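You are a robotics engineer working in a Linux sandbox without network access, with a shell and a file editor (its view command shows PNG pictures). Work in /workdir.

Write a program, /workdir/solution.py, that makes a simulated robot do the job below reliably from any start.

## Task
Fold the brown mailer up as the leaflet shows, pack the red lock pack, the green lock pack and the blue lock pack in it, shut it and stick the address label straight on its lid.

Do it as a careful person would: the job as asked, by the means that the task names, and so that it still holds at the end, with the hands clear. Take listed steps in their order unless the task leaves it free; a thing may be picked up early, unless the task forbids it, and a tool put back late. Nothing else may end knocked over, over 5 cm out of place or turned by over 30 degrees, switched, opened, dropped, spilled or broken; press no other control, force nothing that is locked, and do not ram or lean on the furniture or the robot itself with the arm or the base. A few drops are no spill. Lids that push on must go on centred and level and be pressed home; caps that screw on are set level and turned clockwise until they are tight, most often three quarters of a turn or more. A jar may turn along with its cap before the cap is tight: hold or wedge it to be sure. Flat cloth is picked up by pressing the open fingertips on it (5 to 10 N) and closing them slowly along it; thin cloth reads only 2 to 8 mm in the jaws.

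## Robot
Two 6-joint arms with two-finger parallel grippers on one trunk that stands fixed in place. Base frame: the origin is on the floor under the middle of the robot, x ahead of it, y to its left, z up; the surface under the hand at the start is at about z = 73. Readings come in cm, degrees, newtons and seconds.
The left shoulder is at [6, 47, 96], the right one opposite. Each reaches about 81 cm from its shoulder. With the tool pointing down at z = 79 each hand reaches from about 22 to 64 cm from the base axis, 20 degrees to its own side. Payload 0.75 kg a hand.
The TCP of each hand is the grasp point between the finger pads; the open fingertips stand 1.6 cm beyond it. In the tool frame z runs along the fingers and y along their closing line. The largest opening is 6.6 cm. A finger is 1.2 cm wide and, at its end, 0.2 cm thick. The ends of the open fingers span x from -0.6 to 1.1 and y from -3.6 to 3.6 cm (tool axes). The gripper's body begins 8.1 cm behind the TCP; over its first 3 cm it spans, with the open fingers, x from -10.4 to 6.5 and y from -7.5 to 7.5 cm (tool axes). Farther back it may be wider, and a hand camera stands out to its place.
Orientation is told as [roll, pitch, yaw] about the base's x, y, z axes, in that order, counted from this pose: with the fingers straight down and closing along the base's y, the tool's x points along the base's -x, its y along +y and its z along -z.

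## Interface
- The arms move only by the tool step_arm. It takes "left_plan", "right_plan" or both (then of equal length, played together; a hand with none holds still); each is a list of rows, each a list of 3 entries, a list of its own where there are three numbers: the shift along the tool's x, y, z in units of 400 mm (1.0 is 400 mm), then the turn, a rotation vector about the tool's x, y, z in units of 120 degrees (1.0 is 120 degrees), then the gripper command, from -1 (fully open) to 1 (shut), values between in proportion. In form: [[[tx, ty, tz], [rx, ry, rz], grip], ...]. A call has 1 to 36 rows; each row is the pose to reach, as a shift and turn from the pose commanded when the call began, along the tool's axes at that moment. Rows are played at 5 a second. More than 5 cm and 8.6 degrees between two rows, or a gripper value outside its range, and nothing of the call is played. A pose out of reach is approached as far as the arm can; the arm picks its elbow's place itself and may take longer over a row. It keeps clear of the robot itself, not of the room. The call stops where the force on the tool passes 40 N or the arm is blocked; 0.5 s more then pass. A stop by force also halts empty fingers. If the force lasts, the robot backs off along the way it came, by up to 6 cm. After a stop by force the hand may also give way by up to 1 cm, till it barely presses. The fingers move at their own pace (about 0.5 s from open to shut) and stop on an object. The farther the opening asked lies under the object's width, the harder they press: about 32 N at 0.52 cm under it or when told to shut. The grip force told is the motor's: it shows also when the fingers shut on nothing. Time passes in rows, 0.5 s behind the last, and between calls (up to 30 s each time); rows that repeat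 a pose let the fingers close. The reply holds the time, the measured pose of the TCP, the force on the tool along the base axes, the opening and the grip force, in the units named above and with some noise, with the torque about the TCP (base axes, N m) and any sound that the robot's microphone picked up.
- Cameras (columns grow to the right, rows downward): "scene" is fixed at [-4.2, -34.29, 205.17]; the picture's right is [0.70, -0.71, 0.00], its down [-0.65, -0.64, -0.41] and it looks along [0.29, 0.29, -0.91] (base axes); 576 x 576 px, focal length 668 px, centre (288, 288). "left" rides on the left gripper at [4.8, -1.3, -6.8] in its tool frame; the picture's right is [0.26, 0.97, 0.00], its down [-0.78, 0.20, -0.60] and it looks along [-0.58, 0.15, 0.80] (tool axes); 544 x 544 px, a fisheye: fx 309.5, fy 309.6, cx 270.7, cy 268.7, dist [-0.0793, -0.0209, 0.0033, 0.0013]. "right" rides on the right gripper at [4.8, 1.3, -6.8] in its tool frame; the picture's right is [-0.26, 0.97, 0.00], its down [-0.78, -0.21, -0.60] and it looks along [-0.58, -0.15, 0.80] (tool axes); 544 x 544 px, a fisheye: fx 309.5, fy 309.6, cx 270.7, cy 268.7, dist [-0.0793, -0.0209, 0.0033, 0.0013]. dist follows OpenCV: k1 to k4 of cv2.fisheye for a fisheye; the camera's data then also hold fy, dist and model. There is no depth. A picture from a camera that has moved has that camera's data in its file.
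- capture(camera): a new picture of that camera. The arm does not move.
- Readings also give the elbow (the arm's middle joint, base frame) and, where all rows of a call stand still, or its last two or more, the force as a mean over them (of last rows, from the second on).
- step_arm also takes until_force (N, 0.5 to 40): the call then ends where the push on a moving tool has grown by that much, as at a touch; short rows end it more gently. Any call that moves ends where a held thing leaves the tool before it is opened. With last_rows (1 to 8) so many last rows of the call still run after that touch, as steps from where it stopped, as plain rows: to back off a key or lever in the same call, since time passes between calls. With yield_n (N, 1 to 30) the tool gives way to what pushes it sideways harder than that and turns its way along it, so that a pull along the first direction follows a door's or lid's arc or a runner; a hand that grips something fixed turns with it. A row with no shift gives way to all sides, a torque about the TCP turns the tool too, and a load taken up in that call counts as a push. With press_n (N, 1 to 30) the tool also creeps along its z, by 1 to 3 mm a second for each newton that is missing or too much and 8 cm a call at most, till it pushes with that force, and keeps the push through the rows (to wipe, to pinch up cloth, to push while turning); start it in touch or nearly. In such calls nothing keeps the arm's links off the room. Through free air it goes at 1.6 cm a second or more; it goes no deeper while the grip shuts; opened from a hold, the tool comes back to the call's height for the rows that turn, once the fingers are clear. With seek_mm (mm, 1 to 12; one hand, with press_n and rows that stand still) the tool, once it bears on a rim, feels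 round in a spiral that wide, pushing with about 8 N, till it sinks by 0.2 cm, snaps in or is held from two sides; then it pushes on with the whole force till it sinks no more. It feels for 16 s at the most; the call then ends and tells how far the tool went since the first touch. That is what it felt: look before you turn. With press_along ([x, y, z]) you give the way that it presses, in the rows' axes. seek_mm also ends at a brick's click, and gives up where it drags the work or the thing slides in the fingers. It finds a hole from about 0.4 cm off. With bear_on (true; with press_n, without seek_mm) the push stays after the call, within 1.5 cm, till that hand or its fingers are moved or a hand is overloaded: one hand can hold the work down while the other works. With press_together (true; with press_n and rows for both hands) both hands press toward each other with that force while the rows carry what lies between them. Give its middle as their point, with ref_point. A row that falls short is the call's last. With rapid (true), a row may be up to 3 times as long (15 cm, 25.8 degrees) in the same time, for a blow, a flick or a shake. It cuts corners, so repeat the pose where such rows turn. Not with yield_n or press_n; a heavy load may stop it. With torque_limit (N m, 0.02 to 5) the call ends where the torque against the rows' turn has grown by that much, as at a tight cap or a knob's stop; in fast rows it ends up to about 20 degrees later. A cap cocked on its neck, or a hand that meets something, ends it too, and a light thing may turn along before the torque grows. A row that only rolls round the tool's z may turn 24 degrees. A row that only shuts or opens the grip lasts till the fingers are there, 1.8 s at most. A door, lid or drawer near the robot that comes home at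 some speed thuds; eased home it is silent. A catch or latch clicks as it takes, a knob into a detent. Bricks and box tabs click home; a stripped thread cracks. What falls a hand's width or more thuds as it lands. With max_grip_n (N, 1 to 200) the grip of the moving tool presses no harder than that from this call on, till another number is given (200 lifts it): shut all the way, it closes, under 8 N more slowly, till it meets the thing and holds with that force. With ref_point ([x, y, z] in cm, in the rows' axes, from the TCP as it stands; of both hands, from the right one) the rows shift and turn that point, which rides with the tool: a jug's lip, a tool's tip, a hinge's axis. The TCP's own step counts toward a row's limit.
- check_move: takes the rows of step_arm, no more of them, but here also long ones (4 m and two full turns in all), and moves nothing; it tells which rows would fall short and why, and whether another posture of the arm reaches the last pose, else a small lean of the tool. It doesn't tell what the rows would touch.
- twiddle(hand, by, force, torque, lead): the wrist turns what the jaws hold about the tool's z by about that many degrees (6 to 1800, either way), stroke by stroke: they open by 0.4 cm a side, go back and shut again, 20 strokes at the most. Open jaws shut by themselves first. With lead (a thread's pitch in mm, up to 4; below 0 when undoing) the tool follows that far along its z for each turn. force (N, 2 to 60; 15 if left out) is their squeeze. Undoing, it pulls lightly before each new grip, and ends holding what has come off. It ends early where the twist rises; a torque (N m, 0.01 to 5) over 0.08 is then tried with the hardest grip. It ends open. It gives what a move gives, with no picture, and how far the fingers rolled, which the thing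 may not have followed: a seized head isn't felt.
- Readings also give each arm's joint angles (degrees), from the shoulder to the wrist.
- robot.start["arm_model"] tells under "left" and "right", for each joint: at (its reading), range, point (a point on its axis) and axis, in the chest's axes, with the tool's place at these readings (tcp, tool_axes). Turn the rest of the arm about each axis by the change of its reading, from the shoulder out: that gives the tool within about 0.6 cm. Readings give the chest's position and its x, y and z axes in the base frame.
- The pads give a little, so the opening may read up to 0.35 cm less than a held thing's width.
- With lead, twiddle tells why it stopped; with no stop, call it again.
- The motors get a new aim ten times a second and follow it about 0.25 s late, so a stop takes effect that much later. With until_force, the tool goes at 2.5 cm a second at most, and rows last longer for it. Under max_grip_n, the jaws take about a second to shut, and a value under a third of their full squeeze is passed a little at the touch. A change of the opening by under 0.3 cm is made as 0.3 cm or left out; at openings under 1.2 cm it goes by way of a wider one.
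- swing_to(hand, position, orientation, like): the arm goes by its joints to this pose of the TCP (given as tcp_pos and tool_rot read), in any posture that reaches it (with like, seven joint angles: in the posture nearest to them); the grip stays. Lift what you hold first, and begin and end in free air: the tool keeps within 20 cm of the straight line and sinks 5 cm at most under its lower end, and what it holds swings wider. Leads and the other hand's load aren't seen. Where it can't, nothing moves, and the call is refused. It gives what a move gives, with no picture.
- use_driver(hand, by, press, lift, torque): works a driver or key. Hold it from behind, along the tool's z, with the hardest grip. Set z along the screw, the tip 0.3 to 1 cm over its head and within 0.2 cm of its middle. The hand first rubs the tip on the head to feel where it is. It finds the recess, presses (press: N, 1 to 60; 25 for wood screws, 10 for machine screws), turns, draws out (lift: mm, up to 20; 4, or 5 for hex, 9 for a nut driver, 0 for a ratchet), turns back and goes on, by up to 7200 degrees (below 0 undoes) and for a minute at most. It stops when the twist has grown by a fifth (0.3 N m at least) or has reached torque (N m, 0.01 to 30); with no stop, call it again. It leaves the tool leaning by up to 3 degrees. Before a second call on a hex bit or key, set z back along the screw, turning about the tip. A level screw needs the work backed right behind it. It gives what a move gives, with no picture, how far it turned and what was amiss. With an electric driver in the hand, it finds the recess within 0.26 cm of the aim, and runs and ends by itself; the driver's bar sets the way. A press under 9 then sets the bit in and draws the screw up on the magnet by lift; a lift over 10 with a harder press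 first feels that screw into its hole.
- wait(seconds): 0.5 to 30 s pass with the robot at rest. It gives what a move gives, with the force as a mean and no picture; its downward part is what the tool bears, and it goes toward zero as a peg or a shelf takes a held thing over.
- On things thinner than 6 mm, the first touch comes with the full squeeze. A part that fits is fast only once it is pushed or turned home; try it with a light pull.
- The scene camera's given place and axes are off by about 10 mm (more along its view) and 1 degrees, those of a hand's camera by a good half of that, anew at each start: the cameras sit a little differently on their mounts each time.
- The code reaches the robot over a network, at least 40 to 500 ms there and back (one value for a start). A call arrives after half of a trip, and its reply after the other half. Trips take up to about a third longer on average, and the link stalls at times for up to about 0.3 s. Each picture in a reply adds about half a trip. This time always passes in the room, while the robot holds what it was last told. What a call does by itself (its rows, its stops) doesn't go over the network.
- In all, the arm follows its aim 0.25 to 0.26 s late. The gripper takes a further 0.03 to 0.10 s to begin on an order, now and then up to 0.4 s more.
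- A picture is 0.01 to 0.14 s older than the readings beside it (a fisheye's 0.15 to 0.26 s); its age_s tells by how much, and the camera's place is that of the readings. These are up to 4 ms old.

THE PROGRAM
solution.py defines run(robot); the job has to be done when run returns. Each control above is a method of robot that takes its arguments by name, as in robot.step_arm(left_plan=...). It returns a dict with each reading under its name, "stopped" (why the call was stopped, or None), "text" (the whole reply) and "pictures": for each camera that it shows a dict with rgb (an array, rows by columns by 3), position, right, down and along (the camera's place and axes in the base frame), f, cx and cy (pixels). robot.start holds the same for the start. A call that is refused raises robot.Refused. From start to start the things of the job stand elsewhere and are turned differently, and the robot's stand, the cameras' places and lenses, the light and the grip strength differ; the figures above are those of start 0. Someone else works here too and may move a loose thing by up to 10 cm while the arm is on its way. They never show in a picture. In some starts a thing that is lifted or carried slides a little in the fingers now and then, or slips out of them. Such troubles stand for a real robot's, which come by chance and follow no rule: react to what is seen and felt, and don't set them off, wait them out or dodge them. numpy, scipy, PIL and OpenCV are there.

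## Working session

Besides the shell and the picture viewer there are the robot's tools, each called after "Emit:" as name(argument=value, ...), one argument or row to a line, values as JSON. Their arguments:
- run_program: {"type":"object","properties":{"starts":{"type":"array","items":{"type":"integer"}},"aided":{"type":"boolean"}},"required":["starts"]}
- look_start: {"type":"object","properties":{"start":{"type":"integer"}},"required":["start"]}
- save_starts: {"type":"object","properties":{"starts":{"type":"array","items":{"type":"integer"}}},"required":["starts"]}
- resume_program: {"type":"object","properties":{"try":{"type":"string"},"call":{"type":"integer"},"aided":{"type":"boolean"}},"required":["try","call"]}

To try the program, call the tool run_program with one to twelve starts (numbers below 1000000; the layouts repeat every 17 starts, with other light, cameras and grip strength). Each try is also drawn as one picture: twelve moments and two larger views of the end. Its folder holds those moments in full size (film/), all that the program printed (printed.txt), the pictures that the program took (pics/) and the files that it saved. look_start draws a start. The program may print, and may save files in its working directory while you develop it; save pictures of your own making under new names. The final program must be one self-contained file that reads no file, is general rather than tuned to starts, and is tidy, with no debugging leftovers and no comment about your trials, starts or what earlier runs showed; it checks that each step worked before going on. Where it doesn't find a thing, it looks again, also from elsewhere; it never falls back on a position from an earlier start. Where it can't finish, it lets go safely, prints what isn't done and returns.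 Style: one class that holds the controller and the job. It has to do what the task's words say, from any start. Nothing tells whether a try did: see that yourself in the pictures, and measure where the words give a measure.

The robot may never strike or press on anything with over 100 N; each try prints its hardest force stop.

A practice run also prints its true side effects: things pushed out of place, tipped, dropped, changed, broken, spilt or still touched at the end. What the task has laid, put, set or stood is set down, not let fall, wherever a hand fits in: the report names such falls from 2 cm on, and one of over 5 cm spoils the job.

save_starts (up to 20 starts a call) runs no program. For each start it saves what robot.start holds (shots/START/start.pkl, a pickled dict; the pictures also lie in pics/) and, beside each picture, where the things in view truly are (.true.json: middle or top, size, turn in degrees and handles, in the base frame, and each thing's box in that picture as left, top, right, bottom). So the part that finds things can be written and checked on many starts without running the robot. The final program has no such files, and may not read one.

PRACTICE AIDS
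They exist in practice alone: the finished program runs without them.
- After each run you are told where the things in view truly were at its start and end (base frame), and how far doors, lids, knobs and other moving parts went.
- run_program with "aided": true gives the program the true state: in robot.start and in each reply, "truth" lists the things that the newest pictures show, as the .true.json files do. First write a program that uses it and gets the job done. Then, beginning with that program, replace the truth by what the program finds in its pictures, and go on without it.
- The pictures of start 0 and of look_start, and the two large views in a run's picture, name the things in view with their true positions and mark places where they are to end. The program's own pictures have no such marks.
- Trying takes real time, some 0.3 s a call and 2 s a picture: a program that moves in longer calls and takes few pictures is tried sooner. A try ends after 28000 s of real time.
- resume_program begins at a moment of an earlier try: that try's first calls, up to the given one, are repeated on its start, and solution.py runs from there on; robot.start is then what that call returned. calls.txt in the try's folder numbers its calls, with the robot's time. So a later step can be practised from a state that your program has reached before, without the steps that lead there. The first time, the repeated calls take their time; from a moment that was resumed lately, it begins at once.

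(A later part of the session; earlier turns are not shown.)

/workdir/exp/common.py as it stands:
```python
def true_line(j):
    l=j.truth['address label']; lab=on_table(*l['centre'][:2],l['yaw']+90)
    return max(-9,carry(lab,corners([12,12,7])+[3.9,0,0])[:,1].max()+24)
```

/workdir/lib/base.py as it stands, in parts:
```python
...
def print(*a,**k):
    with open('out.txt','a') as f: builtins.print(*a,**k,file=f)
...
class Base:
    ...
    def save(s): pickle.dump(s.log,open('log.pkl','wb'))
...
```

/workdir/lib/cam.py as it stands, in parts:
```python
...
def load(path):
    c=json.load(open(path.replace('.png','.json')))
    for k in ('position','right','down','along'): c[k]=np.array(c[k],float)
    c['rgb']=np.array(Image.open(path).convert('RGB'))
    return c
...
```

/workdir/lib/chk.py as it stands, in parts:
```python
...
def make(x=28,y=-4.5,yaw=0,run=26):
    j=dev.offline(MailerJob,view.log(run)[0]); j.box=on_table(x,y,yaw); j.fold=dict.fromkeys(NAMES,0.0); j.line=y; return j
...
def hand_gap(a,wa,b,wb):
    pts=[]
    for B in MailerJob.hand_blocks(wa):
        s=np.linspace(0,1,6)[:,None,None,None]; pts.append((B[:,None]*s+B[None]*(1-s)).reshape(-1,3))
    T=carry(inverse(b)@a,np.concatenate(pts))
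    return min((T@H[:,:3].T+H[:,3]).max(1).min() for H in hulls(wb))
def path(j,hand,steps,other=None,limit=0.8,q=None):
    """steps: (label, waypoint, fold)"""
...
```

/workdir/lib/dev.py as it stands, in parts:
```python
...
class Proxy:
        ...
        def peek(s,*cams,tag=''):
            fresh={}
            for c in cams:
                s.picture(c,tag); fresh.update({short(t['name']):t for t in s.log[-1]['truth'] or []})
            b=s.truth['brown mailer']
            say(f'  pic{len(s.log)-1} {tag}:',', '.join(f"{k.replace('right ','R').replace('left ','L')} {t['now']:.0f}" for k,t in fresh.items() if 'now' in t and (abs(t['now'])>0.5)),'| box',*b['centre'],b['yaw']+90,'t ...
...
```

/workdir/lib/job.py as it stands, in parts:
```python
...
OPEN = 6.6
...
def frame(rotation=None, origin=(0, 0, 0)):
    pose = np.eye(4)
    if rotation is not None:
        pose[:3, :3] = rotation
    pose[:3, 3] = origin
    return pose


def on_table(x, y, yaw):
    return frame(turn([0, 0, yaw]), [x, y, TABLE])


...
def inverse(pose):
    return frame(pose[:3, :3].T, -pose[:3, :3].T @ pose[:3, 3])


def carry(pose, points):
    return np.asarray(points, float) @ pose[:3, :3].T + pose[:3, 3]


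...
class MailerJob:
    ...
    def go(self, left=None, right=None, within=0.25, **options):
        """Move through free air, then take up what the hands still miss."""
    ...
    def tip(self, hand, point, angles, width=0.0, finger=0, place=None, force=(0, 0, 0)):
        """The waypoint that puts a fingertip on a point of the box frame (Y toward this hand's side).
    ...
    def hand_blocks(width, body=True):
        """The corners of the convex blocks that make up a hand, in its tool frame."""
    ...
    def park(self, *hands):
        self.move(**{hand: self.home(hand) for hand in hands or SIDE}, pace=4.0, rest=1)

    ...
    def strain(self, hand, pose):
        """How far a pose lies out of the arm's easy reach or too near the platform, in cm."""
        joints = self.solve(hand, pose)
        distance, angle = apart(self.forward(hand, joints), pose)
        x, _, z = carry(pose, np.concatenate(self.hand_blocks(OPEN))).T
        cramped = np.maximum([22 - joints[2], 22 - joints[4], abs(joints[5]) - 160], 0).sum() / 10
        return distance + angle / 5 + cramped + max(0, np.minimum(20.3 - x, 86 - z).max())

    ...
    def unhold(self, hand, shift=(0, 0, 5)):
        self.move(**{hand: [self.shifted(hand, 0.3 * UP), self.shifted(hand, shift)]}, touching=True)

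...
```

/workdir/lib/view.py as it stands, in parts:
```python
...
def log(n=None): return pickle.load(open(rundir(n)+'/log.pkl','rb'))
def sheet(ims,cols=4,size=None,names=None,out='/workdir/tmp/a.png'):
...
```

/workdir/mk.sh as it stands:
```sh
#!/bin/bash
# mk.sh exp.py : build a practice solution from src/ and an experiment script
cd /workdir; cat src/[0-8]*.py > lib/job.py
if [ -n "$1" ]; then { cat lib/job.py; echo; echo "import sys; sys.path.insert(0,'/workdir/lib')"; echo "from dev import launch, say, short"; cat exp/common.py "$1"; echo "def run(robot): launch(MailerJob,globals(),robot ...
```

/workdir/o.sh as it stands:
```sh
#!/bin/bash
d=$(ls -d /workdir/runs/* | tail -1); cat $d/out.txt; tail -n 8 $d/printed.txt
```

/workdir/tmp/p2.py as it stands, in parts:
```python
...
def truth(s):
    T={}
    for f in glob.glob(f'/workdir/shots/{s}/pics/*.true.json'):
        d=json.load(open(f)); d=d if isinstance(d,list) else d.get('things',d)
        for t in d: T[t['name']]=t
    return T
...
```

```bash
cd /workdir && cat > tmp/p12.py <<'EOF'
import sys; sys.path.insert(0,'/workdir/lib')
from chk import *
import chk
def CL(j,h,y,z,lean,w,f): return j.tip(h,[-0.8,y,z],[lean,np.interp(lean,[0,25],[-14,-8]),0],w,f)
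P=[(24,0.75,52,6.6,-1),(17.6,0.6,52,6.6,-1),(9,8.3,30,6.6,-1),(6.9,6.7,30,6.6,-1),(5.9,6.3,-20,0.4,1),(5.7,6.2,-20,6.6,1),(5.4,5.6,10,6.6,1),(5.3,4.8,3,4.6,1),(5.9,3.6,0,3.7,1),(7.1,2.4,0,2.4,1),(8.5,1.2,0,0.9,1)]
for y in (12,8):
  j=make(38,y)
  j.fold.update({'front':90,'back':88,'lid':-30,'left wing':8,'left front ear':90,'right front ear':73,'left back ear':90,'right back ear':73,'right inner':22,'left outer':90,'left top':81,'left inner':98})
  for name,O in (('a',j.tip('left',[-2.5,9,3],[0,-25,0],0.9)),('b',j.tip('left',[0.5,9,3],[0,6,180],0.9)),('c',j.tip('left',[-5.9,3.5,2.5],[30,0,-90],0.3)),('c2',j.tip('left',[-5.9,3.0,2.5],[40,0,-90],0.3)),('d',j.tip('left',[-1.5,2,0.3],[35,-8,-90],4))):
    path(j,'left',[(name,O,{})])
    print('   gaps',np.array([hand_gap(CL(j,'right',*p)[0],p[3],O[0],O[1]) for p in P]))
  print([round(j.strain('right',CL(j,'right',*p)[0]),1) for p in P], [round(carry(CL(j,'right',*p)[0],np.concatenate(j.hand_blocks(6.6)))[:,1].min()) for p in P[:2]])
EOF
python3 tmp/p12.py
```

```text
       a reach 0.0 q [ 52  23 125 -52  25  98] table 7.9 plat 6.6 xmax 42  {'f+:front': 0.7, 'f+:Lfront ear': 0.3, 'f+:Louter': -0.0, 'f+:Ltop': 0.2, 'f+:Linner': 0.6, 'f-:front': -0.3, 'f-:Lfront ear': 0.3, 'f-:Louter': 0.6, 'f-:Ltop': 0.4, 'f-:Linner': -0.1}
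   gaps [21.1 14.7  4.4  2.5 -0.7 -0.3  4.2  2.   1.7  2.2  2.9]
       b reach 0.0 q [  37   33  100    5   52 -146] table 9.6 plat 9.6 xmax 46  {'f+:Lfront ear': 0.3, 'f+:Lback ear': 0.3, 'f+:Louter': 0.6, 'f+:Ltop': 0.5, 'f+:Linner': -0.1, 'f-:Lfront ear': 0.3, 'f-:Lback ear': 0.3, 'f-:Louter': -0.0, 'f-:Ltop': 0.2, 'f-:Linner': 0.7, 'fish:lid': 0.6, 'fish:Lwing': 0.2}
   gaps [21.1 14.7  4.4  2.4 -0.6 -0.4  4.2  2.   1.7  2.2  2.8]
       c reach 0.0 q [ 38  26 125  69  25  65] table 5.8 plat 6.5 xmax 40  {'f+:front': -0.0, 'f+:Lfront ear': 0.4, 'f+:Louter': 0.4, 'f+:Ltop': 0.4, 'f+:Linner': 0.6, 's+:front': 0.7, 's+:Louter': 0.7, 's+:Ltop': 0.6, 'f-:front': -0.0, 'f-:Lfront ear': 0.2, 'f-:Louter': 0.3, 'f-:Ltop': -0.1, 'f-:Linner': -0.4, 's-:front': 0.7, 's-:Louter': 0.6, 's-:Ltop': 0.4, 's-:Linner': 0.6}
   gaps [16.8 12.4  3.9  2.8 -1.6  0.8  4.9  2.8  1.8  2.2  2.7]
      c2 reach 0.0 q [ 34  29 128  93  32  38] table 3.0 plat 6.5 xmax 40  {'f+:front': -0.0, 'f+:Lfront ear': 0.4, 'f+:Louter': 0.4, 'f+:Ltop': 0.4, 'f+:Linner': 0.6, 's+:front': 0.4, 's+:Lfront ear': 0.5, 's+:Louter': 0.3, 's+:Ltop': 0.2, 's+:Linner': 0.7, 'f-:front': -0.0, 'f-:Lfront ear': -0.5, 'f-:Louter': -0.4, 'f-:Ltop': -0.1, 'f-:Linner': -0.7, 's-:front': 0.4, 's-:Lfront ear': 0.1, 's-:Louter': -0.2, 's-:Ltop': -0.3, 's-:Linner': -0.0}
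   gaps [18.6 14.2  5.2  3.6 -0.5  1.7  5.3  3.6  2.7  3.1  3.6]
       d reach 0.0 q [ 37  33 121  99  22  35] table 1.9 plat 9.3 xmax 43  {'f+:base': -0.3, 'f+:front': -1.0, 'f+:Lfront ear': 0.4, 'f+:Louter': 0.6, 'f+:Linner': 0.2, 's+:front': -1.4, 's+:Lfront ear': -0.5, 's+:Louter': -0.3, 's+:Ltop': -0.2, 's+:Linner': -0.7, 'f-:base': -0.0, 'f-:Lfront ear': 0.4, 'f-:Lback ear': 0.0, 'f-:Louter': 0.2, 'f-:Linner': -0.2, 's-:Lfront ear': -0.0, 's-:Lback ear': -0.4, 's-:Louter': -0.5, 's-:Ltop': -1.0, 's-:Linner': -1.1, 'rail:front': -0.2, 'rail:Lfront ear': -0.1, 'rail:Louter': -0.3, 'rail:Ltop': -0.5, 'rail:Linner': -0.2}
   gaps [16.  11.8  4.3  2.1 -1.1  1.5  4.3  3.5  2.4  2.1  2.1]
[np.float64(0.0), np.float64(0.0), np.float64(0.0), np.float64(0.0), np.float64(4.1), np.float64(2.2), np.float64(0.0), np.float64(0.0), np.float64(0.0), np.float64(0.0), np.float64(0.0)] [-32, -26]
       a reach 0.0 q [ 55  27 117 -46  29  95] table 7.9 plat 6.6 xmax 42  {'f+:front': 0.7, 'f+:Lfront ear': 0.3, 'f+:Louter': -0.0, 'f+:Ltop': 0.2, 'f+:Linner': 0.6, 'f-:front': -0.3, 'f-:Lfront ear': 0.3, 'f-:Louter': 0.6, 'f-:Ltop': 0.4, 'f-:Linner': -0.1}
   gaps [21.1 14.7  4.4  2.5 -0.7 -0.3  4.2  2.   1.7  2.2  2.9]
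       b reach 0.0 q [  41   36   93    5   55 -142] table 9.6 plat 9.6 xmax 46  {'f+:Lfront ear': 0.3, 'f+:Lback ear': 0.3, 'f+:Louter': 0.6, 'f+:Ltop': 0.5, 'f+:Linner': -0.1, 'f-:Lfront ear': 0.3, 'f-:Lback ear': 0.3, 'f-:Louter': -0.0, 'f-:Ltop': 0.2, 'f-:Linner': 0.7, 'fish:lid': 0.6, 'fish:Lwing': 0.2}
   gaps [21.1 14.7  4.4  2.4 -0.6 -0.4  4.2  2.   1.7  2.2  2.8]
       c reach 0.0 q [ 43  29 119  64  24  75] table 5.8 plat 6.5 xmax 40  {'f+:front': -0.0, 'f+:Lfront ear': 0.4, 'f+:Louter': 0.4, 'f+:Ltop': 0.4, 'f+:Linner': 0.6, 's+:front': 0.7, 's+:Louter': 0.7, 's+:Ltop': 0.6, 'f-:front': -0.0, 'f-:Lfront ear': 0.2, 'f-:Louter': 0.3, 'f-:Ltop': -0.1, 'f-:Linner': -0.4, 's-:front': 0.7, 's-:Louter': 0.6, 's-:Ltop': 0.4, 's-:Linner': 0.6}
   gaps [16.8 12.4  3.9  2.8 -1.6  0.8  4.9  2.8  1.8  2.2  2.7]
      c2 reach 0.0 q [ 40  31 122  93  30  44] table 3.0 plat 6.5 xmax 40  {'f+:front': -0.0, 'f+:Lfront ear': 0.4, 'f+:Louter': 0.4, 'f+:Ltop': 0.4, 'f+:Linner': 0.6, 's+:front': 0.4, 's+:Lfront ear': 0.5, 's+:Louter': 0.3, 's+:Ltop': 0.2, 's+:Linner': 0.7, 'f-:front': -0.0, 'f-:Lfront ear': -0.5, 'f-:Louter': -0.4, 'f-:Ltop': -0.1, 'f-:Linner': -0.7, 's-:front': 0.4, 's-:Lfront ear': 0.1, 's-:Louter': -0.2, 's-:Ltop': -0.3, 's-:Linner': -0.0}
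   gaps [18.6 14.2  5.2  3.6 -0.5  1.7  5.3  3.6  2.7  3.1  3.6]
       d reach 0.0 q [ 42  36 115  95  19  44] table 1.9 plat 9.3 xmax 43  {'f+:base': -0.3, 'f+:front': -1.0, 'f+:Lfront ear': 0.4, 'f+:Louter': 0.6, 'f+:Linner': 0.2, 's+:front': -1.4, 's+:Lfront ear': -0.5, 's+:Louter': -0.3, 's+:Ltop': -0.2, 's+:Linner': -0.7, 'f-:base': -0.0, 'f-:Lfront ear': 0.4, 'f-:Lback ear': 0.0, 'f-:Louter': 0.2, 'f-:Linner': -0.2, 's-:Lfront ear': -0.0, 's-:Lback ear': -0.4, 's-:Louter': -0.5, 's-:Ltop': -1.0, 's-:Linner': -1.1, 'rail:front': -0.2, 'rail:Lfront ear': -0.1, 'rail:Louter': -0.3, 'rail:Ltop': -0.5, 'rail:Linner': -0.2}
   gaps [16.  11.8  4.3  2.1 -1.1  1.5  4.3  3.5  2.4  2.1  2.1]
[np.float64(0.0), np.float64(0.0), np.float64(0.0), np.float64(0.0), np.float64(1.5), np.float64(0.0), np.float64(0.0), np.float64(0.0), np.float64(0.0), np.float64(0.0), np.float64(0.0)] [-36, -30]
```

```bash
cd /workdir && ls shots | tr '\n' ' '; ls shots/4 shots/4/pics 2>/dev/null; python3 - <<'EOF'
import json,glob,os
rows=[]
for d in sorted(glob.glob('shots/*'),key=lambda s:int(os.path.basename(s)) if os.path.basename(s).isdigit() else 999):
    if not os.path.basename(d).isdigit(): continue
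    T={}
    for f in glob.glob(d+'/**/*.true.json',recursive=True):
        J=json.load(open(f)); J=J if isinstance(J,list) else J.get('things',J)
        for t in J: T[t['name']]=t
    l=T.get('address label'); b=T.get('brown mailer')
    P=[T[c+' lock pack'] for c in ('red','green','blue') if c+' lock pack' in T]
    print(os.path.basename(d),'label',l and (l['centre'][:2],l['yaw']+90),'box',b['centre'][:2],b['yaw']+90,'packs',[(round(p['centre'][0]),round(p['centre'][1]),round(p['yaw'])) for p in P])
print(l)
EOF
```

```text
0 1 10 11 12 13 14 15 16 2 3 4 5 6 7 8 9 shots/4:
pics
start.pkl

shots/4/pics:
000_left.json
000_left.png
000_left.true.json
000_right.json
000_right.png
000_right.true.json
000_scene.json
000_scene.png
000_scene.true.json
0 label ([45.3, -35.6], 16.0) box [25.6, -6.6] -9.0 packs [(24, 25, -94), (34, 27, 88), (50, 16, -44)]
1 label ([26.6, -35.8], -3.0) box [25.8, 3.1] 21.0 packs [(43, 16, -174), (31, 28, -151), (52, 28, 166)]
2 label ([46.4, -33.5], -22.0) box [23.6, -4.7] -2.0 packs [(39, 19, 15), (52, 22, -85), (36, 29, 105)]
3 label ([27.4, -43.7], 16.0) box [27.2, -11.1] 22.0 packs [(32, 11, -111), (29, 21, -160), (57, 14, 39)]
4 label ([49.5, -35.0], -21.0) box [28.7, -3.6] -13.0 packs [(26, 27, -96), (38, 25, 89), (46, 15, -88)]
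5 label ([33.9, -33.8], 9.0) box [25.8, 4.2] 18.0 packs [(28, 30, -87), (39, 31, 113), (48, 22, 121)]
6 label ([33.4, -31.8], 0.0) box [27.4, -3.2] -6.0 packs [(33, 27, -103), (60, 28, 35), (52, 14, 54)]
7 label ([43.7, -37.4], 19.0) box [30.5, -5.2] 37.0 packs [(28, 18, -102), (46, 23, -79), (51, 11, -58)]
8 label ([43.5, -35.4], 22.0) box [29.6, -7.0] -1.0 packs [(32, 23, -171), (64, 24, 76), (48, 14, -61)]
9 label ([33.4, -36.6], -7.0) box [30.3, 0.9] 22.0 packs [(32, 26, 6), (50, 16, -3), (57, 16, 172)]
10 label ([40.3, -37.2], -31.0) box [30.3, -12.0] 10.0 packs [(28, 18, -17), (42, 16, 69), (64, 18, 58)]
11 label ([35.4, -33.2], 5.0) box [26.7, 9.0] -14.0 packs [(53, 19, 119), (26, 32, 172), (58, 32, -86)]
12 label ([33.6, -37.1], -1.0) box [31.1, -2.3] -17.0 packs [(30, 26, 97), (41, 25, 15), (52, 18, 173)]
13 label ([49.8, -33.9], -34.0) box [23.9, -6.0] 8.0 packs [(21, 23, 13), (31, 22, -74), (41, 22, -93)]
14 label ([30.1, -41.3], 4.0) box [25.6, -6.1] -9.0 packs [(46, 10, -59), (41, 21, 20), (58, 20, 50)]
15 label ([40.1, -35.3], -9.0) box [31.3, -6.9] 22.0 packs [(27, 17, 4), (46, 19, 179), (56, 18, 160)]
16 label ([44.9, -34.2], -23.0) box [30.2, -8.4] -6.0 packs [(26, 25, 130), (52, 20, 109), (38, 21, 167)]
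{'name': 'address label', 'centre': [44.9, -34.2, 80.5], 'size': [6.0, 9.0, 0.0], 'yaw': -113.0, 'tilt': 0, 'foot_top_z': [80.4, 80.6], 'box': [-29, 142, -13, 193]}
```

```bash
cd /workdir && python3 - <<'EOF'
import sys; sys.path.insert(0,'lib')
import view, json, numpy as np
from PIL import Image
ims=[];names=[]
for s in (0,1,3,5,10,13):
    J=json.load(open(f'shots/{s}/pics/000_scene.true.json')); J=J if isinstance(J,list) else J['things']
    l=[t for t in J if t['name']=='address label'][0]; b=l['box']; cx,cy=(b[0]+b[2])//2,(b[1]+b[3])//2
    im=np.array(Image.open(f'shots/{s}/pics/000_scene.png').convert('RGB')); ims.append(im[cy-55:cy+55,cx-55:cx+55]); names.append(s)
view.sheet(ims,6,250,names,out='tmp/b.png')
L=view.log(67); 
import glob
print([ (i,e['cam']) for i,e in enumerate(view.log(56))])
EOF
cat > exp/e35.py <<'EOF'
def script(j):
    j.unhold('right',(0,0,12)); j.park()
    l=j.truth['address label']; lab=on_table(*l['centre'][:2],l['yaw']+90)
    for p,a in (([-4,0,17],[0,5,0]),([-7,0,11],[0,-20,0]),([-3,-9,9],[-25,0,90]),([-3,-6,12],[0,0,90])):
        j.go(right=j.tip('right',p,a,OPEN,place=lab)); j.peek('right')
EOF
./mk.sh exp/e35.py
```

```text
[(0, 'left'), (1, 'right'), (2, 'left'), (3, 'right'), (4, 'left'), (5, 'right'), (6, 'right'), (7, 'left'), (8, 'right'), (9, 'left'), (10, 'left'), (11, 'right'), (12, 'left'), (13, 'right'), (14, 'left'), (15, 'right'), (16, 'left'), (17, 'right')]
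```

Emit:
resume_program(
  try="067_start4",
  call=311,
  aided=true,
)

```text
start 4: the program ran to its end; ended at 698 s after 12 calls; force stops 0; side effects: none; picture: runs/068_start4/film.png
truly, at the start (base frame, cm): brown mailer middle [28.7, -3.6, 73.1], turned -103.0 degrees; red lock pack middle [26.3, 26.7, 74.0], turned -96.0 degrees; brown mailer inside top [29.1, -3.6, 73.3], turned -103.0 degrees; green lock pack middle [37.5, 25.1, 74.0], turned 89.0 degrees; blue lock pack middle [45.9, 14.7, 74.0], turned -88.0 degrees; address label middle [49.5, -35.0, 80.5], turned -111.0 degrees; brown mailer left inner wall middle [33.1, 15.4, 73.1], turned to 0.0 degrees (shut 90.0, open 0.0); brown mailer left wall top middle [32.3, 12.0, 73.1], turned to 0.0 degrees (shut 90.0, open 0.0); brown mailer left back ear middle [40.0, 5.7, 73.1], turned to 0.0 degrees (shut 90.0, open 0.0); brown mailer left outer wall middle [31.5, 8.6, 73.1], turned to -0.0 degrees (shut 90.0, open 0.0); brown mailer right back ear middle [34.7, -16.9, 73.1], turned to 0.0 degrees (shut 90.0, open 0.0); brown mailer left lid wing middle [48.6, 2.6, 73.1], turned to 0.0 degrees (shut 90.0, open 0.0); brown mailer right outer wall middle [25.8, -15.7, 73.1], turned to -0.0 degrees (shut 90.0, open 0.0); brown mailer right wall top middle [25.0, -19.1, 73.1], turned to 0.0 degrees (shut 90.0, open 0.0); brown mailer back wall middle [37.5, -5.6, 73.1], turned to -0.0 degrees (shut 90.0, open 0.0); brown mailer right inner wall middle [24.3, -22.5, 73.1], turned to 0.0 degrees (shut 90.0, open 0.0)
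truly, at the end (base frame, cm): brown mailer middle [38.2, 3.0, 73.1], turned -88.0 degrees; red lock pack middle [55.7, 18.9, 76.0], turned 180.0 degrees; brown mailer inside top [38.6, 3.0, 73.3], turned -88.0 degrees; green lock pack middle [55.7, 19.8, 74.0], turned -179.0 degrees; blue lock pack middle [56.9, 27.0, 74.0], turned 0.0 degrees; address label middle [49.5, -35.0, 80.5], turned -111.0 degrees; label feeder middle [53.1, -36.4, 76.7], turned -111.0 degrees; brown mailer left lid wing middle [46.9, 13.9, 84.5], turned to 8.2 degrees (shut 90.0, open 0.0); brown mailer left wall top middle [37.9, 12.0, 79.5], turned to 81.0 degrees (shut 90.0, open 0.0); brown mailer right inner wall middle [38.8, -16.1, 74.5], turned to 23.8 degrees (shut 90.0, open 0.0); brown mailer left outer wall middle [37.9, 12.4, 76.3], turned to 89.6 degrees (shut 90.0, open 0.0); brown mailer left inner wall middle [37.9, 11.7, 76.5], turned to 98.3 degrees (shut 90.0, open 0.0); brown mailer left front ear middle [34.6, 11.9, 76.1], turned to 89.5 degrees (shut 90.0, open 0.0); brown mailer tuck flap middle [52.2, 3.5, 91.3], turned to 0.2 degrees (shut 90.0, open 0.0); brown mailer lid middle [47.5, 3.4, 84.2], turned to -31.6 degrees (shut 90.0, open 0.0); brown mailer right lid wing middle [47.9, -7.2, 84.3], turned to 0.1 degrees (shut 90.0, open 0.0)
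truly, parts that move: brown mailer left inner wall turns from 90 (shut) to 0 (open) degrees: 0 at the start, 0 to 102.1 on the way, 98.3 at the end; brown mailer left wall top turns from 90 (shut) to 0 (open) degrees: 0 at the start, 0 to 81 on the way, 81 at the end; brown mailer left back ear turns from 90 (shut) to 0 (open) degrees: 0 at the start, 0 to 0 on the way, 0 at the end; brown mailer left outer wall turns from 90 (shut) to 0 (open) degrees: -0 at the start, -0 to 89.7 on the way, 89.6 at the end; brown mailer right back ear turns from 90 (shut) to 0 (open) degrees: 0 at the start, -42.3 to 0 on the way, -42.3 at the end; brown mailer left lid wing turns from 90 (shut) to 0 (open) degrees: 0 at the start, 0 to 8.2 on the way, 8.2 at the end; brown mailer right outer wall turns from 90 (shut) to 0 (open) degrees: -0 at the start, -0 to 0.7 on the way, 0.7 at the end; brown mailer right wall top turns from 90 (shut) to 0 (open) degrees: 0 at the start, 0 to 0.7 on the way, 0.6 at the end
```

```bash
cd /workdir && ./o.sh; python3 lib/view.py - "range(len(L))" 2 750; python3 -c "
from PIL import Image
a=Image.open('tmp/a.png');b=Image.open('tmp/b.png');c=Image.new('RGB',(1500,a.height+b.height));c.paste(a,(0,0));c.paste(b,(0,a.height));c.save('tmp/a.png')"
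```

```text
resumed 0.01 067_start4 pressed
  pic0 : Lwing 8, Ltop 81, Louter 90, Linner 98, Lfront ear 90, lid -32 | box 38.2 3.0 73.1 2.0 tilt 0
  pic1 : Lwing 8, Ltop 81, Louter 90, Linner 98, Rinner 24, Lfront ear 90, lid -32 | box 38.2 3.0 73.1 2.0 tilt 0
  pic2 : Lwing 8, Rinner 24, Ltop 81, Rback ear -42, Rtop 1, Louter 90, Linner 98, Lfront ear 90 | box 38.2 3.0 73.1 2.0 tilt 0
  pic3 : Lwing 8, Ltop 81, Rinner 24, Louter 90, Linner 98, Lfront ear 90, lid -32 | box 38.2 3.0 73.1 2.0 tilt 0
end @323 t=697.5
```

View /workdir/tmp/a.png

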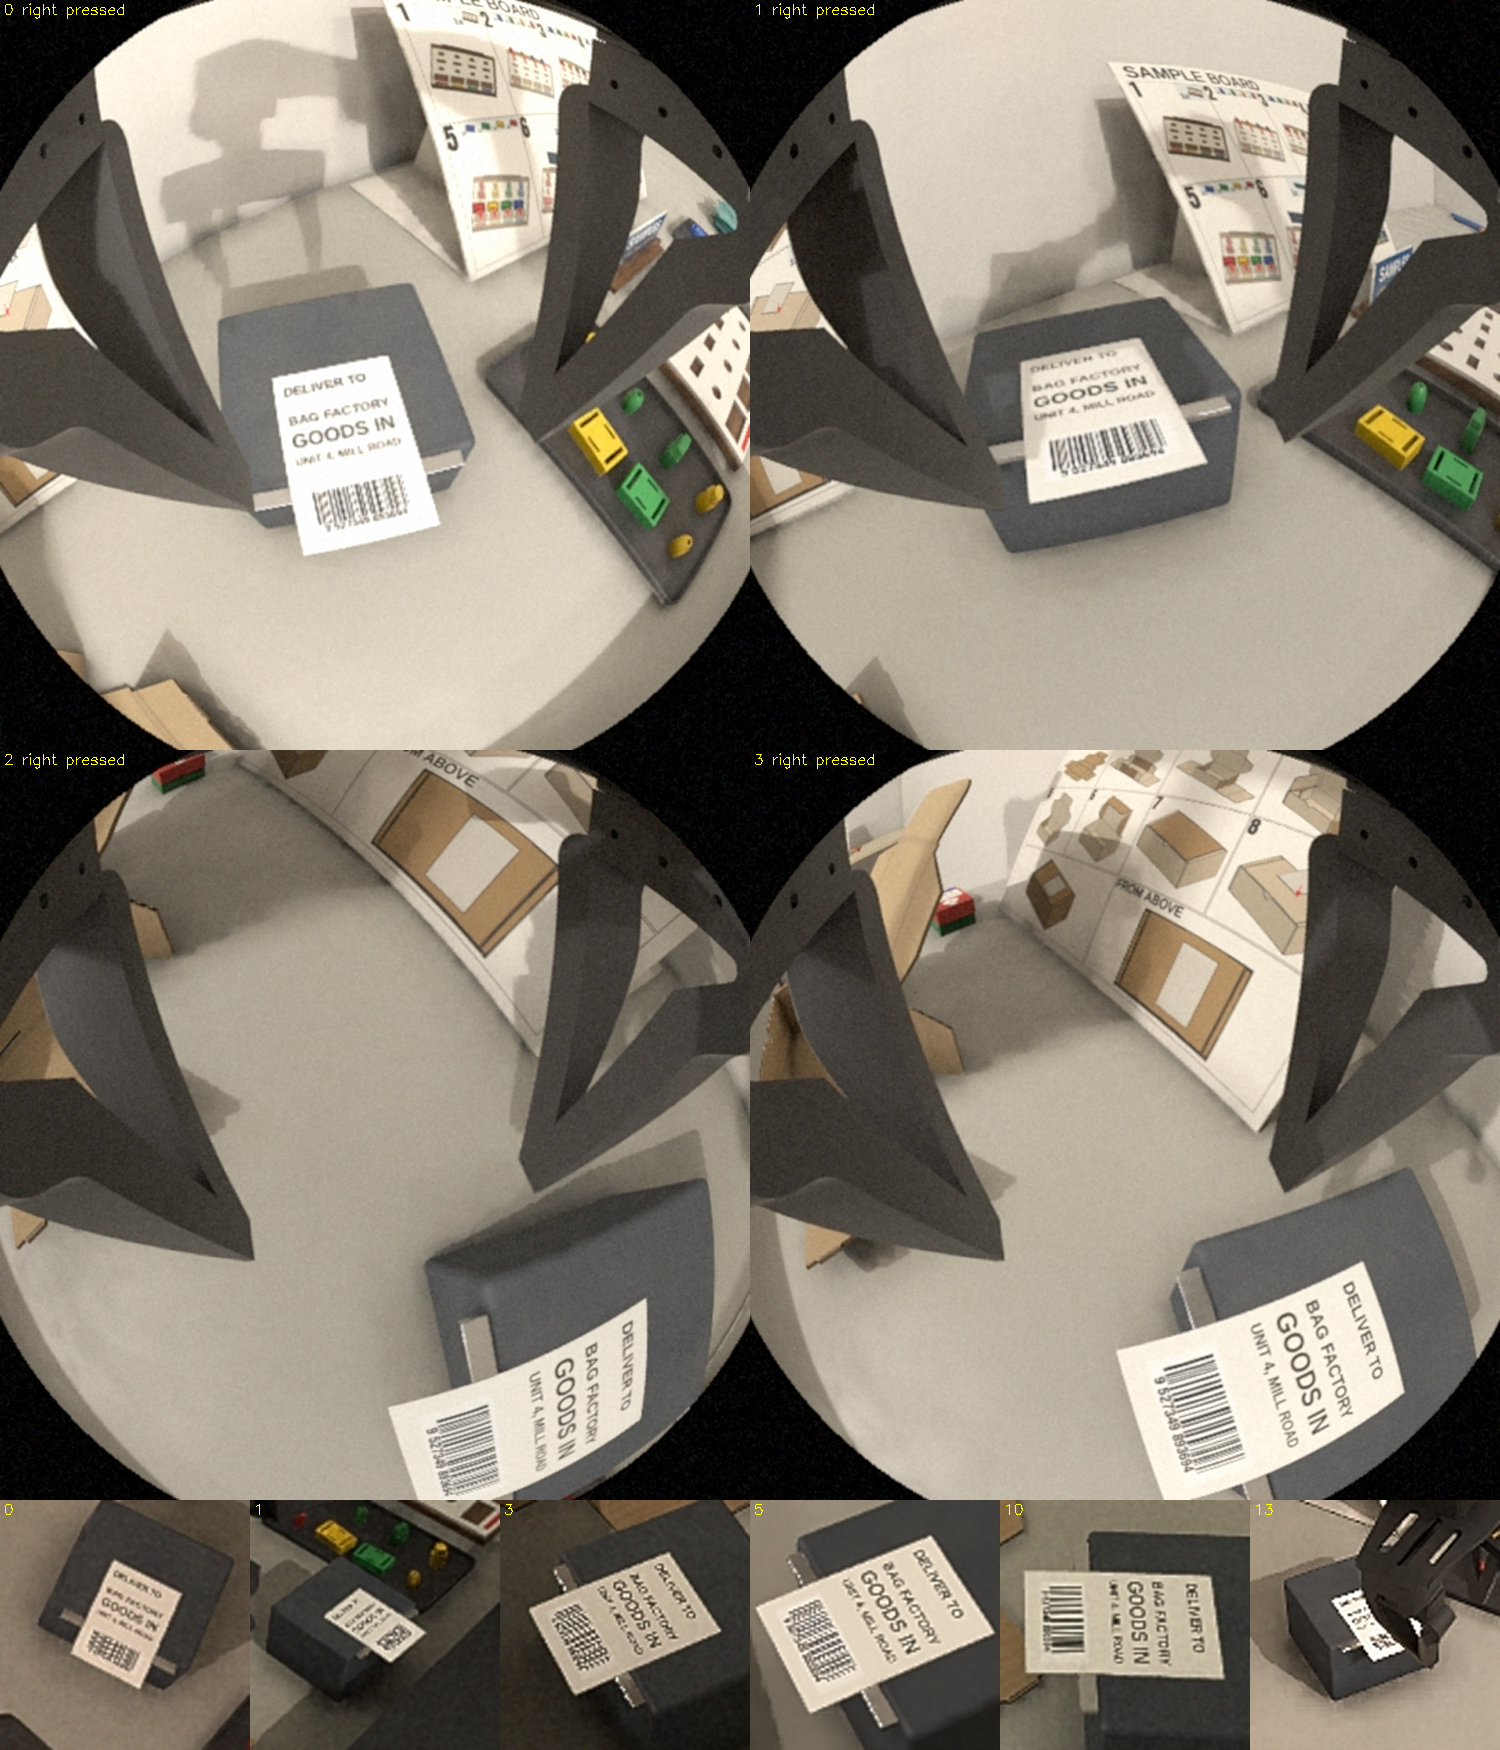

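```bash
cd /workdir && cat > tmp/p13.py <<'EOF'
import sys; sys.path.insert(0,'/workdir/lib')
from chk import *
import json,glob,pickle
for t in view.log(68)[0]['truth']:
    if 'label' in t['name']: print(t)
LAB=[]
for s in range(17):
    for f in glob.glob(f'/workdir/shots/{s}/pics/*scene.true.json'):
        J=json.load(open(f)); J=J if isinstance(J,list) else J['things']
        l=[t for t in J if t['name']=='address label'][0]; LAB.append((*l['centre'][:2],l['yaw']+90))
pickle.dump(LAB,open('/workdir/tmp/labels.pkl','wb'))
def CL(j,h,y,z,lean,w,f): return j.tip(h,[-0.8,y,z],[lean,np.interp(lean,[0,25],[-14,-8]),0],w,f)
j=make(38,8)
def pts(w):
    s=np.linspace(0,1,5)[:,None,None,None]
    return np.concatenate([(B[:,None]*s+B[None]*(1-s)).reshape(-1,3) for B in j.hand_blocks(w)])
PT=pts(6.6)
C=[]
for x in (33,36,39):
  for y in (2,4,6,8,10,12,14):
    for yaw in (-24,-12,0,12,24):
        j.box=on_table(x,y,yaw)
        st=max(j.strain('right',CL(j,'right',*p)[0]) for p in [(23.3,1,52,6.6,-1),(5.6,6.7,-10,0.4,1),(8.5,1.2,0,0.9,1),(9,8.3,30,6.6,-1)])
        st2=j.strain('left',j.tip('left',[0.5,9,3],[0,6,180],0.9)[0]); st3=j.strain('left',j.tip('left',[-2.5,9,3],[0,-15,0],0.9)[0])
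        C.append((x,y,yaw,st,st2,st3,np.concatenate([carry(CL(j,'right',yy,1,52,6.6,-1)[0],PT) for yy in (23.3,20)])))
for yaw in (-24,-12,0,12,24): print(yaw,[[f'{c[3]:.1f}/{c[4]:.1f}/{c[5]:.1f}' for c in C if c[2]==yaw and c[0]==x and c[1]>=8] for x in (33,39)])
for s,l in enumerate(LAB):
    F=on_table(*l)@frame(None,[3.9,0,0]); R=[]
    for c in C:
        P=carry(inverse(F),c[6]); g=np.maximum(np.abs(P[:,:2]).max(1)-6,P[:,2]-7.5).min()
        if c[3]<0.2 and g>1.5: R.append((abs(c[2])/12+abs(c[0]-37)/6+c[1]/8,c[:3],round(g,1)))
    print(s,l,len(R),sorted(R)[:1])
EOF
python3 tmp/p13.py
```

```text
{'name': 'address label', 'centre': [49.5, -35.0, 80.5], 'size': [6.0, 9.0, 0.0], 'yaw': -111.0, 'tilt': 0, 'foot_top_z': [80.4, 80.6]}
{'name': 'label feeder', 'centre': [53.1, -36.4, 76.7], 'size': [12.0, 11.8, 7.5], 'yaw': -111.0, 'tilt': 0, 'foot_top_z': [73.0, 80.5]}
-24 [['15.2/0.2/0.0', '14.9/0.3/0.0', '14.5/0.5/0.1', '14.2/0.7/0.3'], ['4.0/0.6/0.0', '4.2/0.7/0.0', '4.4/0.9/0.0', '9.5/1.1/0.0']]
-12 [['2.5/0.0/0.0', '2.5/0.0/0.0', '2.7/0.0/0.0', '2.8/0.0/0.1'], ['0.2/0.0/0.0', '1.6/0.0/0.0', '2.9/0.0/0.0', '3.9/0.0/0.0']]
0 [['0.0/0.0/0.0', '0.0/0.0/0.0', '0.4/0.0/0.0', '1.8/0.0/0.0'], ['0.0/0.0/0.0', '0.9/0.0/0.0', '2.2/0.0/0.0', '3.4/0.0/0.0']]
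12 [['0.0/0.0/0.4', '0.0/0.0/0.4', '0.0/0.0/0.4', '1.2/0.0/0.4'], ['0.0/0.0/0.0', '0.3/0.0/0.0', '1.6/0.0/0.0', '2.9/0.0/0.0']]
24 [['0.0/0.0/2.1', '0.0/0.0/2.1', '0.0/0.0/2.1', '0.8/0.0/2.1'], ['0.0/0.0/0.0', '0.0/0.0/0.0', '1.3/0.0/0.0', '2.5/0.0/0.0']]
0 (45.3, -35.6, 16.0) 34 [(0.6666666666666666, (36, 4, 0), np.float64(1.7))]
1 (26.6, -35.8, -3.0) 31 [(1.1666666666666667, (36, 8, 0), np.float64(2.6))]
2 (46.4, -33.5, -22.0) 37 [(0.41666666666666663, (36, 2, 0), np.float64(1.9))]
3 (27.4, -43.7, 16.0) 52 [(0.5833333333333333, (39, 2, 0), np.float64(1.6))]
4 (49.5, -35.0, -21.0) 46 [(0.41666666666666663, (36, 2, 0), np.float64(3.0))]
5 (33.9, -33.8, 9.0) 12 [(1.4166666666666667, (36, 10, 0), np.float64(1.6))]
6 (33.4, -31.8, 0.0) 6 [(3.1666666666666665, (33, 12, 12), np.float64(2.5))]
7 (43.7, -37.4, 19.0) 37 [(0.41666666666666663, (36, 2, 0), np.float64(1.7))]
8 (43.5, -35.4, 22.0) 27 [(0.6666666666666666, (36, 4, 0), np.float64(1.7))]
9 (33.4, -36.6, -7.0) 32 [(1.1666666666666667, (36, 8, 0), np.float64(3.0))]
10 (40.3, -37.2, -31.0) 43 [(0.6666666666666666, (36, 4, 0), np.float64(2.3))]
11 (35.4, -33.2, 5.0) 12 [(1.9166666666666665, (33, 10, 0), np.float64(1.7))]
12 (33.6, -37.1, -1.0) 32 [(1.1666666666666667, (36, 8, 0), np.float64(3.2))]
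13 (49.8, -33.9, -34.0) 46 [(0.41666666666666663, (36, 2, 0), np.float64(2.9))]
14 (30.1, -41.3, 4.0) 49 [(0.6666666666666666, (36, 4, 0), np.float64(3.1))]
15 (40.1, -35.3, -9.0) 30 [(0.9166666666666666, (36, 6, 0), np.float64(2.0))]
16 (44.9, -34.2, -23.0) 34 [(0.41666666666666663, (36, 2, 0), np.float64(1.7))]
```

```bash
cd /workdir && cut -c1-200 runs/052_start4/out.txt | head -24; cut -c1-200 runs/055_start4/out.txt; cut -c1-220 runs/056_start4/out.txt
```

```text
resumed 0.03 043_start4 front0
  cmd 146 got 135.7 [-7.7, -6.2, 7.7]
  cmd 156 got 143.2 [-12.0, -12.7, 14.6]
  cmd 159 got 146.2 [-11.0, -12.5, 14.2]
  pic1 : front 147, back 37, Rfront ear -28, Lfront ear -28, Lwing 18 | box 38.3 1.1 73.1 -1.0 tilt 0
  pic3 : front 150, back 37, Rfront ear -39, Lfront ear -39, Lwing 18 | box 38.3 1.2 73.1 0.0 tilt 0
  pic4 : back 37, front 89, Lfront ear -20, Rfront ear -20, Lwing 18 | box 38.3 1.2 73.1 0.0 tilt 0
  look6 [38.5  1.4] -0.5 err [ 0.2  0.2 -0.5] good 609/717 front 89/None back 36/None Lfront ear -2/-20 Rfront ear 4/-20
== front @159 t=378.4
   clamp right [0.29 0.29] -0.0 [np.float64(0.29), np.float64(0.34)] [-6.3, -5.4, 22.7] [0.14, -0.12, -0.09]
  pic7 : Lwing 23, back 100, lid -4 | box 37.6 1.2 73.1 1.0 tilt 0
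  cmd 146 got 110.3 [7.9, 3.8, 13.0]
  cmd 182 got 127.1 [8.1, 4.1, 17.9]
   !169 [405.2] stopped in row 2 (right hand): the force on the tool passed its limit at 40 N (the readings are from after the stop); the commanded pose is now the measured one
   ?169 {'l table': 0.5}
  cmd 201 got 163.8 [5.9, -3.7, -7.8]
  pic9 : Lback ear 1, back 94, Lwing 17, Rfront ear -20 | box 35.8 1.3 73.2 6.0 tilt 0
  pic11 : Lback ear 1, back 91, Lwing 17, Rfront ear -20 | box 35.2 1.3 73.2 8.0 tilt 0
   ?175 {'l table': 0.5}
  pic13 : Lwing 15, Rfront ear -20, Lback ear -1, front 88 | box 30.8 -2.1 73.2 21.0 tilt 0
   poor look 0.12295081967213115
  look15 [31.  -1.8] 21.2 err [0.2 0.3 0.2] good 623/721 back 45/None Lwing 15/15 lid 1/0 front 87/None Lback ear -2/-1 Rback ear 0/0
== back @182 t=436.1
end @182 t=436.1
resumed 0.02 052_start4 front
   clamp right [0.28 0.31] 0.2 [np.float64(0.28), np.float64(0.36)] [-8.2, -5.8, 21.2] [0.06, -0.72, -0.28]
   l tip [ 5.98  7.27 12.5 ] miss [0.51 0.27 0.06] F [-3.  2.  4.] w 0.2
  pic0 : Lwing 3, lid 6, Rfront ear -20, back 85 | box 37.8 1.2 73.2 0.0 tilt 0
   bear 8 0.9502694224261035 [-3.8, 8.1, 21.7]
   bear 15.602155379408828 0.622721464985716 [-4.9, 7.2, 27.2]
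   bear 20.583927099294556 0.29545310005136116 [-4.6, 7.7, 31.6]
   bear 22.947551899705445 0.12394239503825588 [-8.7, 7.4, 32.3]
   bear 23.939091060011492 -0.05985490509492308 [-7.6, 6.6, 31.9]
  pic1 : Lwing 1, lid -50, Lback ear -29, Rback ear -29, Lfront ear -20, Rfront ear -20 | box 38.1 1.2 73.1 0.0 tilt 0
  pic2 : Lback ear -77, Lfront ear -20, lid -62, front 89, Rback ear -77 | box 38.1 1.2 73.1 0.0 tilt 0
   l tip [-1.19  7.09  8.11] miss [-0.95  0.06 -1.37] F [-2. -3. 18.] w 0.2
  pic3 : Lwing 8, Rfront ear -20, Rback ear -43, Lback ear -43 | box 38.2 1.2 73.2 0.0 tilt 0
  look5 [38.4  1.5] -0.5 err [ 0.2  0.3 -0.5] good 694/808 back 92/None Lwing 8/8 lid -29/-30 front 89/None Lback ear -43/-43 Rback ear -44/-43 Lfront ear -21/-20 Rfront ear -20/None
  pic6 : Lwing 8, Lback ear -43, Rback ear -43, Lfront ear -20, lid -30 | box 38.2 1.2 73.2 0.0 tilt 0
== back @187 t=441.8
end @187 t=441.8
resumed 0.02 055_start4 back
   roll 44 True 5.58
  look1 [38.6  1.3] -0.9 err [0.3 0.3 0.1] good 674/790 Linner 18/17
   roll 44 True 5.85
  look3 [38.7  2.3] 0.5 err [ 0.4  0.3 -0.5] good 612/764 Rinner 12/13
   roll 44 True 5.64
  look5 [38.9  2.9] 0.4 err [ 0.3  0.4 -0.6] good 646/842 Rinner 24/24
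== caught @221 t=527.9
   clamp right [0.24 0.25] 0.1 [np.float64(0.24), np.float64(0.27)] [-5.5, -4.7, 23.3] [0.13, -0.03, -0.13]
  pic7 : Lfront ear 132, Rtop 1, Rinner 24, Rfront ear -20, front 82, Rback ear -43, Lback ear -43, Linner 17, back 90 | box 38.6 2.5 73.2 1.0 tilt 0
  pic9 : Lback ear 136, Rtop 1, Rinner 24, Rfront ear -20, Lfront ear 73, back 90, Rback ear -43, Lwing 8, Linner 17 | box 38.5 2.5 73.1 1.0 tilt 0
  look11 [38.8  2.8] 0.5 err [ 0.3  0.3 -0.5] good 787/874 Lfront ear 73/73 Lback ear 74/75 front 82/None back 90/None lid -31/-31 Linner 18/17 Rinner 26/24
== left ears @240 t=575.5
   clamp left [0.06 0.13] 0.7 [np.float64(0.08), np.float64(0.18)] [-8.5, 6.8, 23.7] [-0.11, -0.7, 0.19]
  pic13 : Ltop 1, Rfront ear 68, Linner 17, Rtop -1, Lfront ear 73, Rinner 20, Lback ear 75, Rback ear -43, front 91 | box 39.8 3.5 73.2 2.0 tilt 0
  pic15 : Ltop 2, Linner 17, Rfront ear 67, Lfront ear 73, Rback ear -43, Lback ear 75, Rtop -1, back 89, Rinner 20 | box 39.7 3.4 73.1 1.0 tilt 0
  look17 [39.6  2.9] 1.5 err [ 0.2  0.2 -0.5] good 764/881 Rfront ear 87/36 Rback ear -44/None front 81/None back 88/None lid -31/-31 Linner 20/17 Rinner 22/20
== right ears @259 t=622.6
end @259 t=622.6
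```

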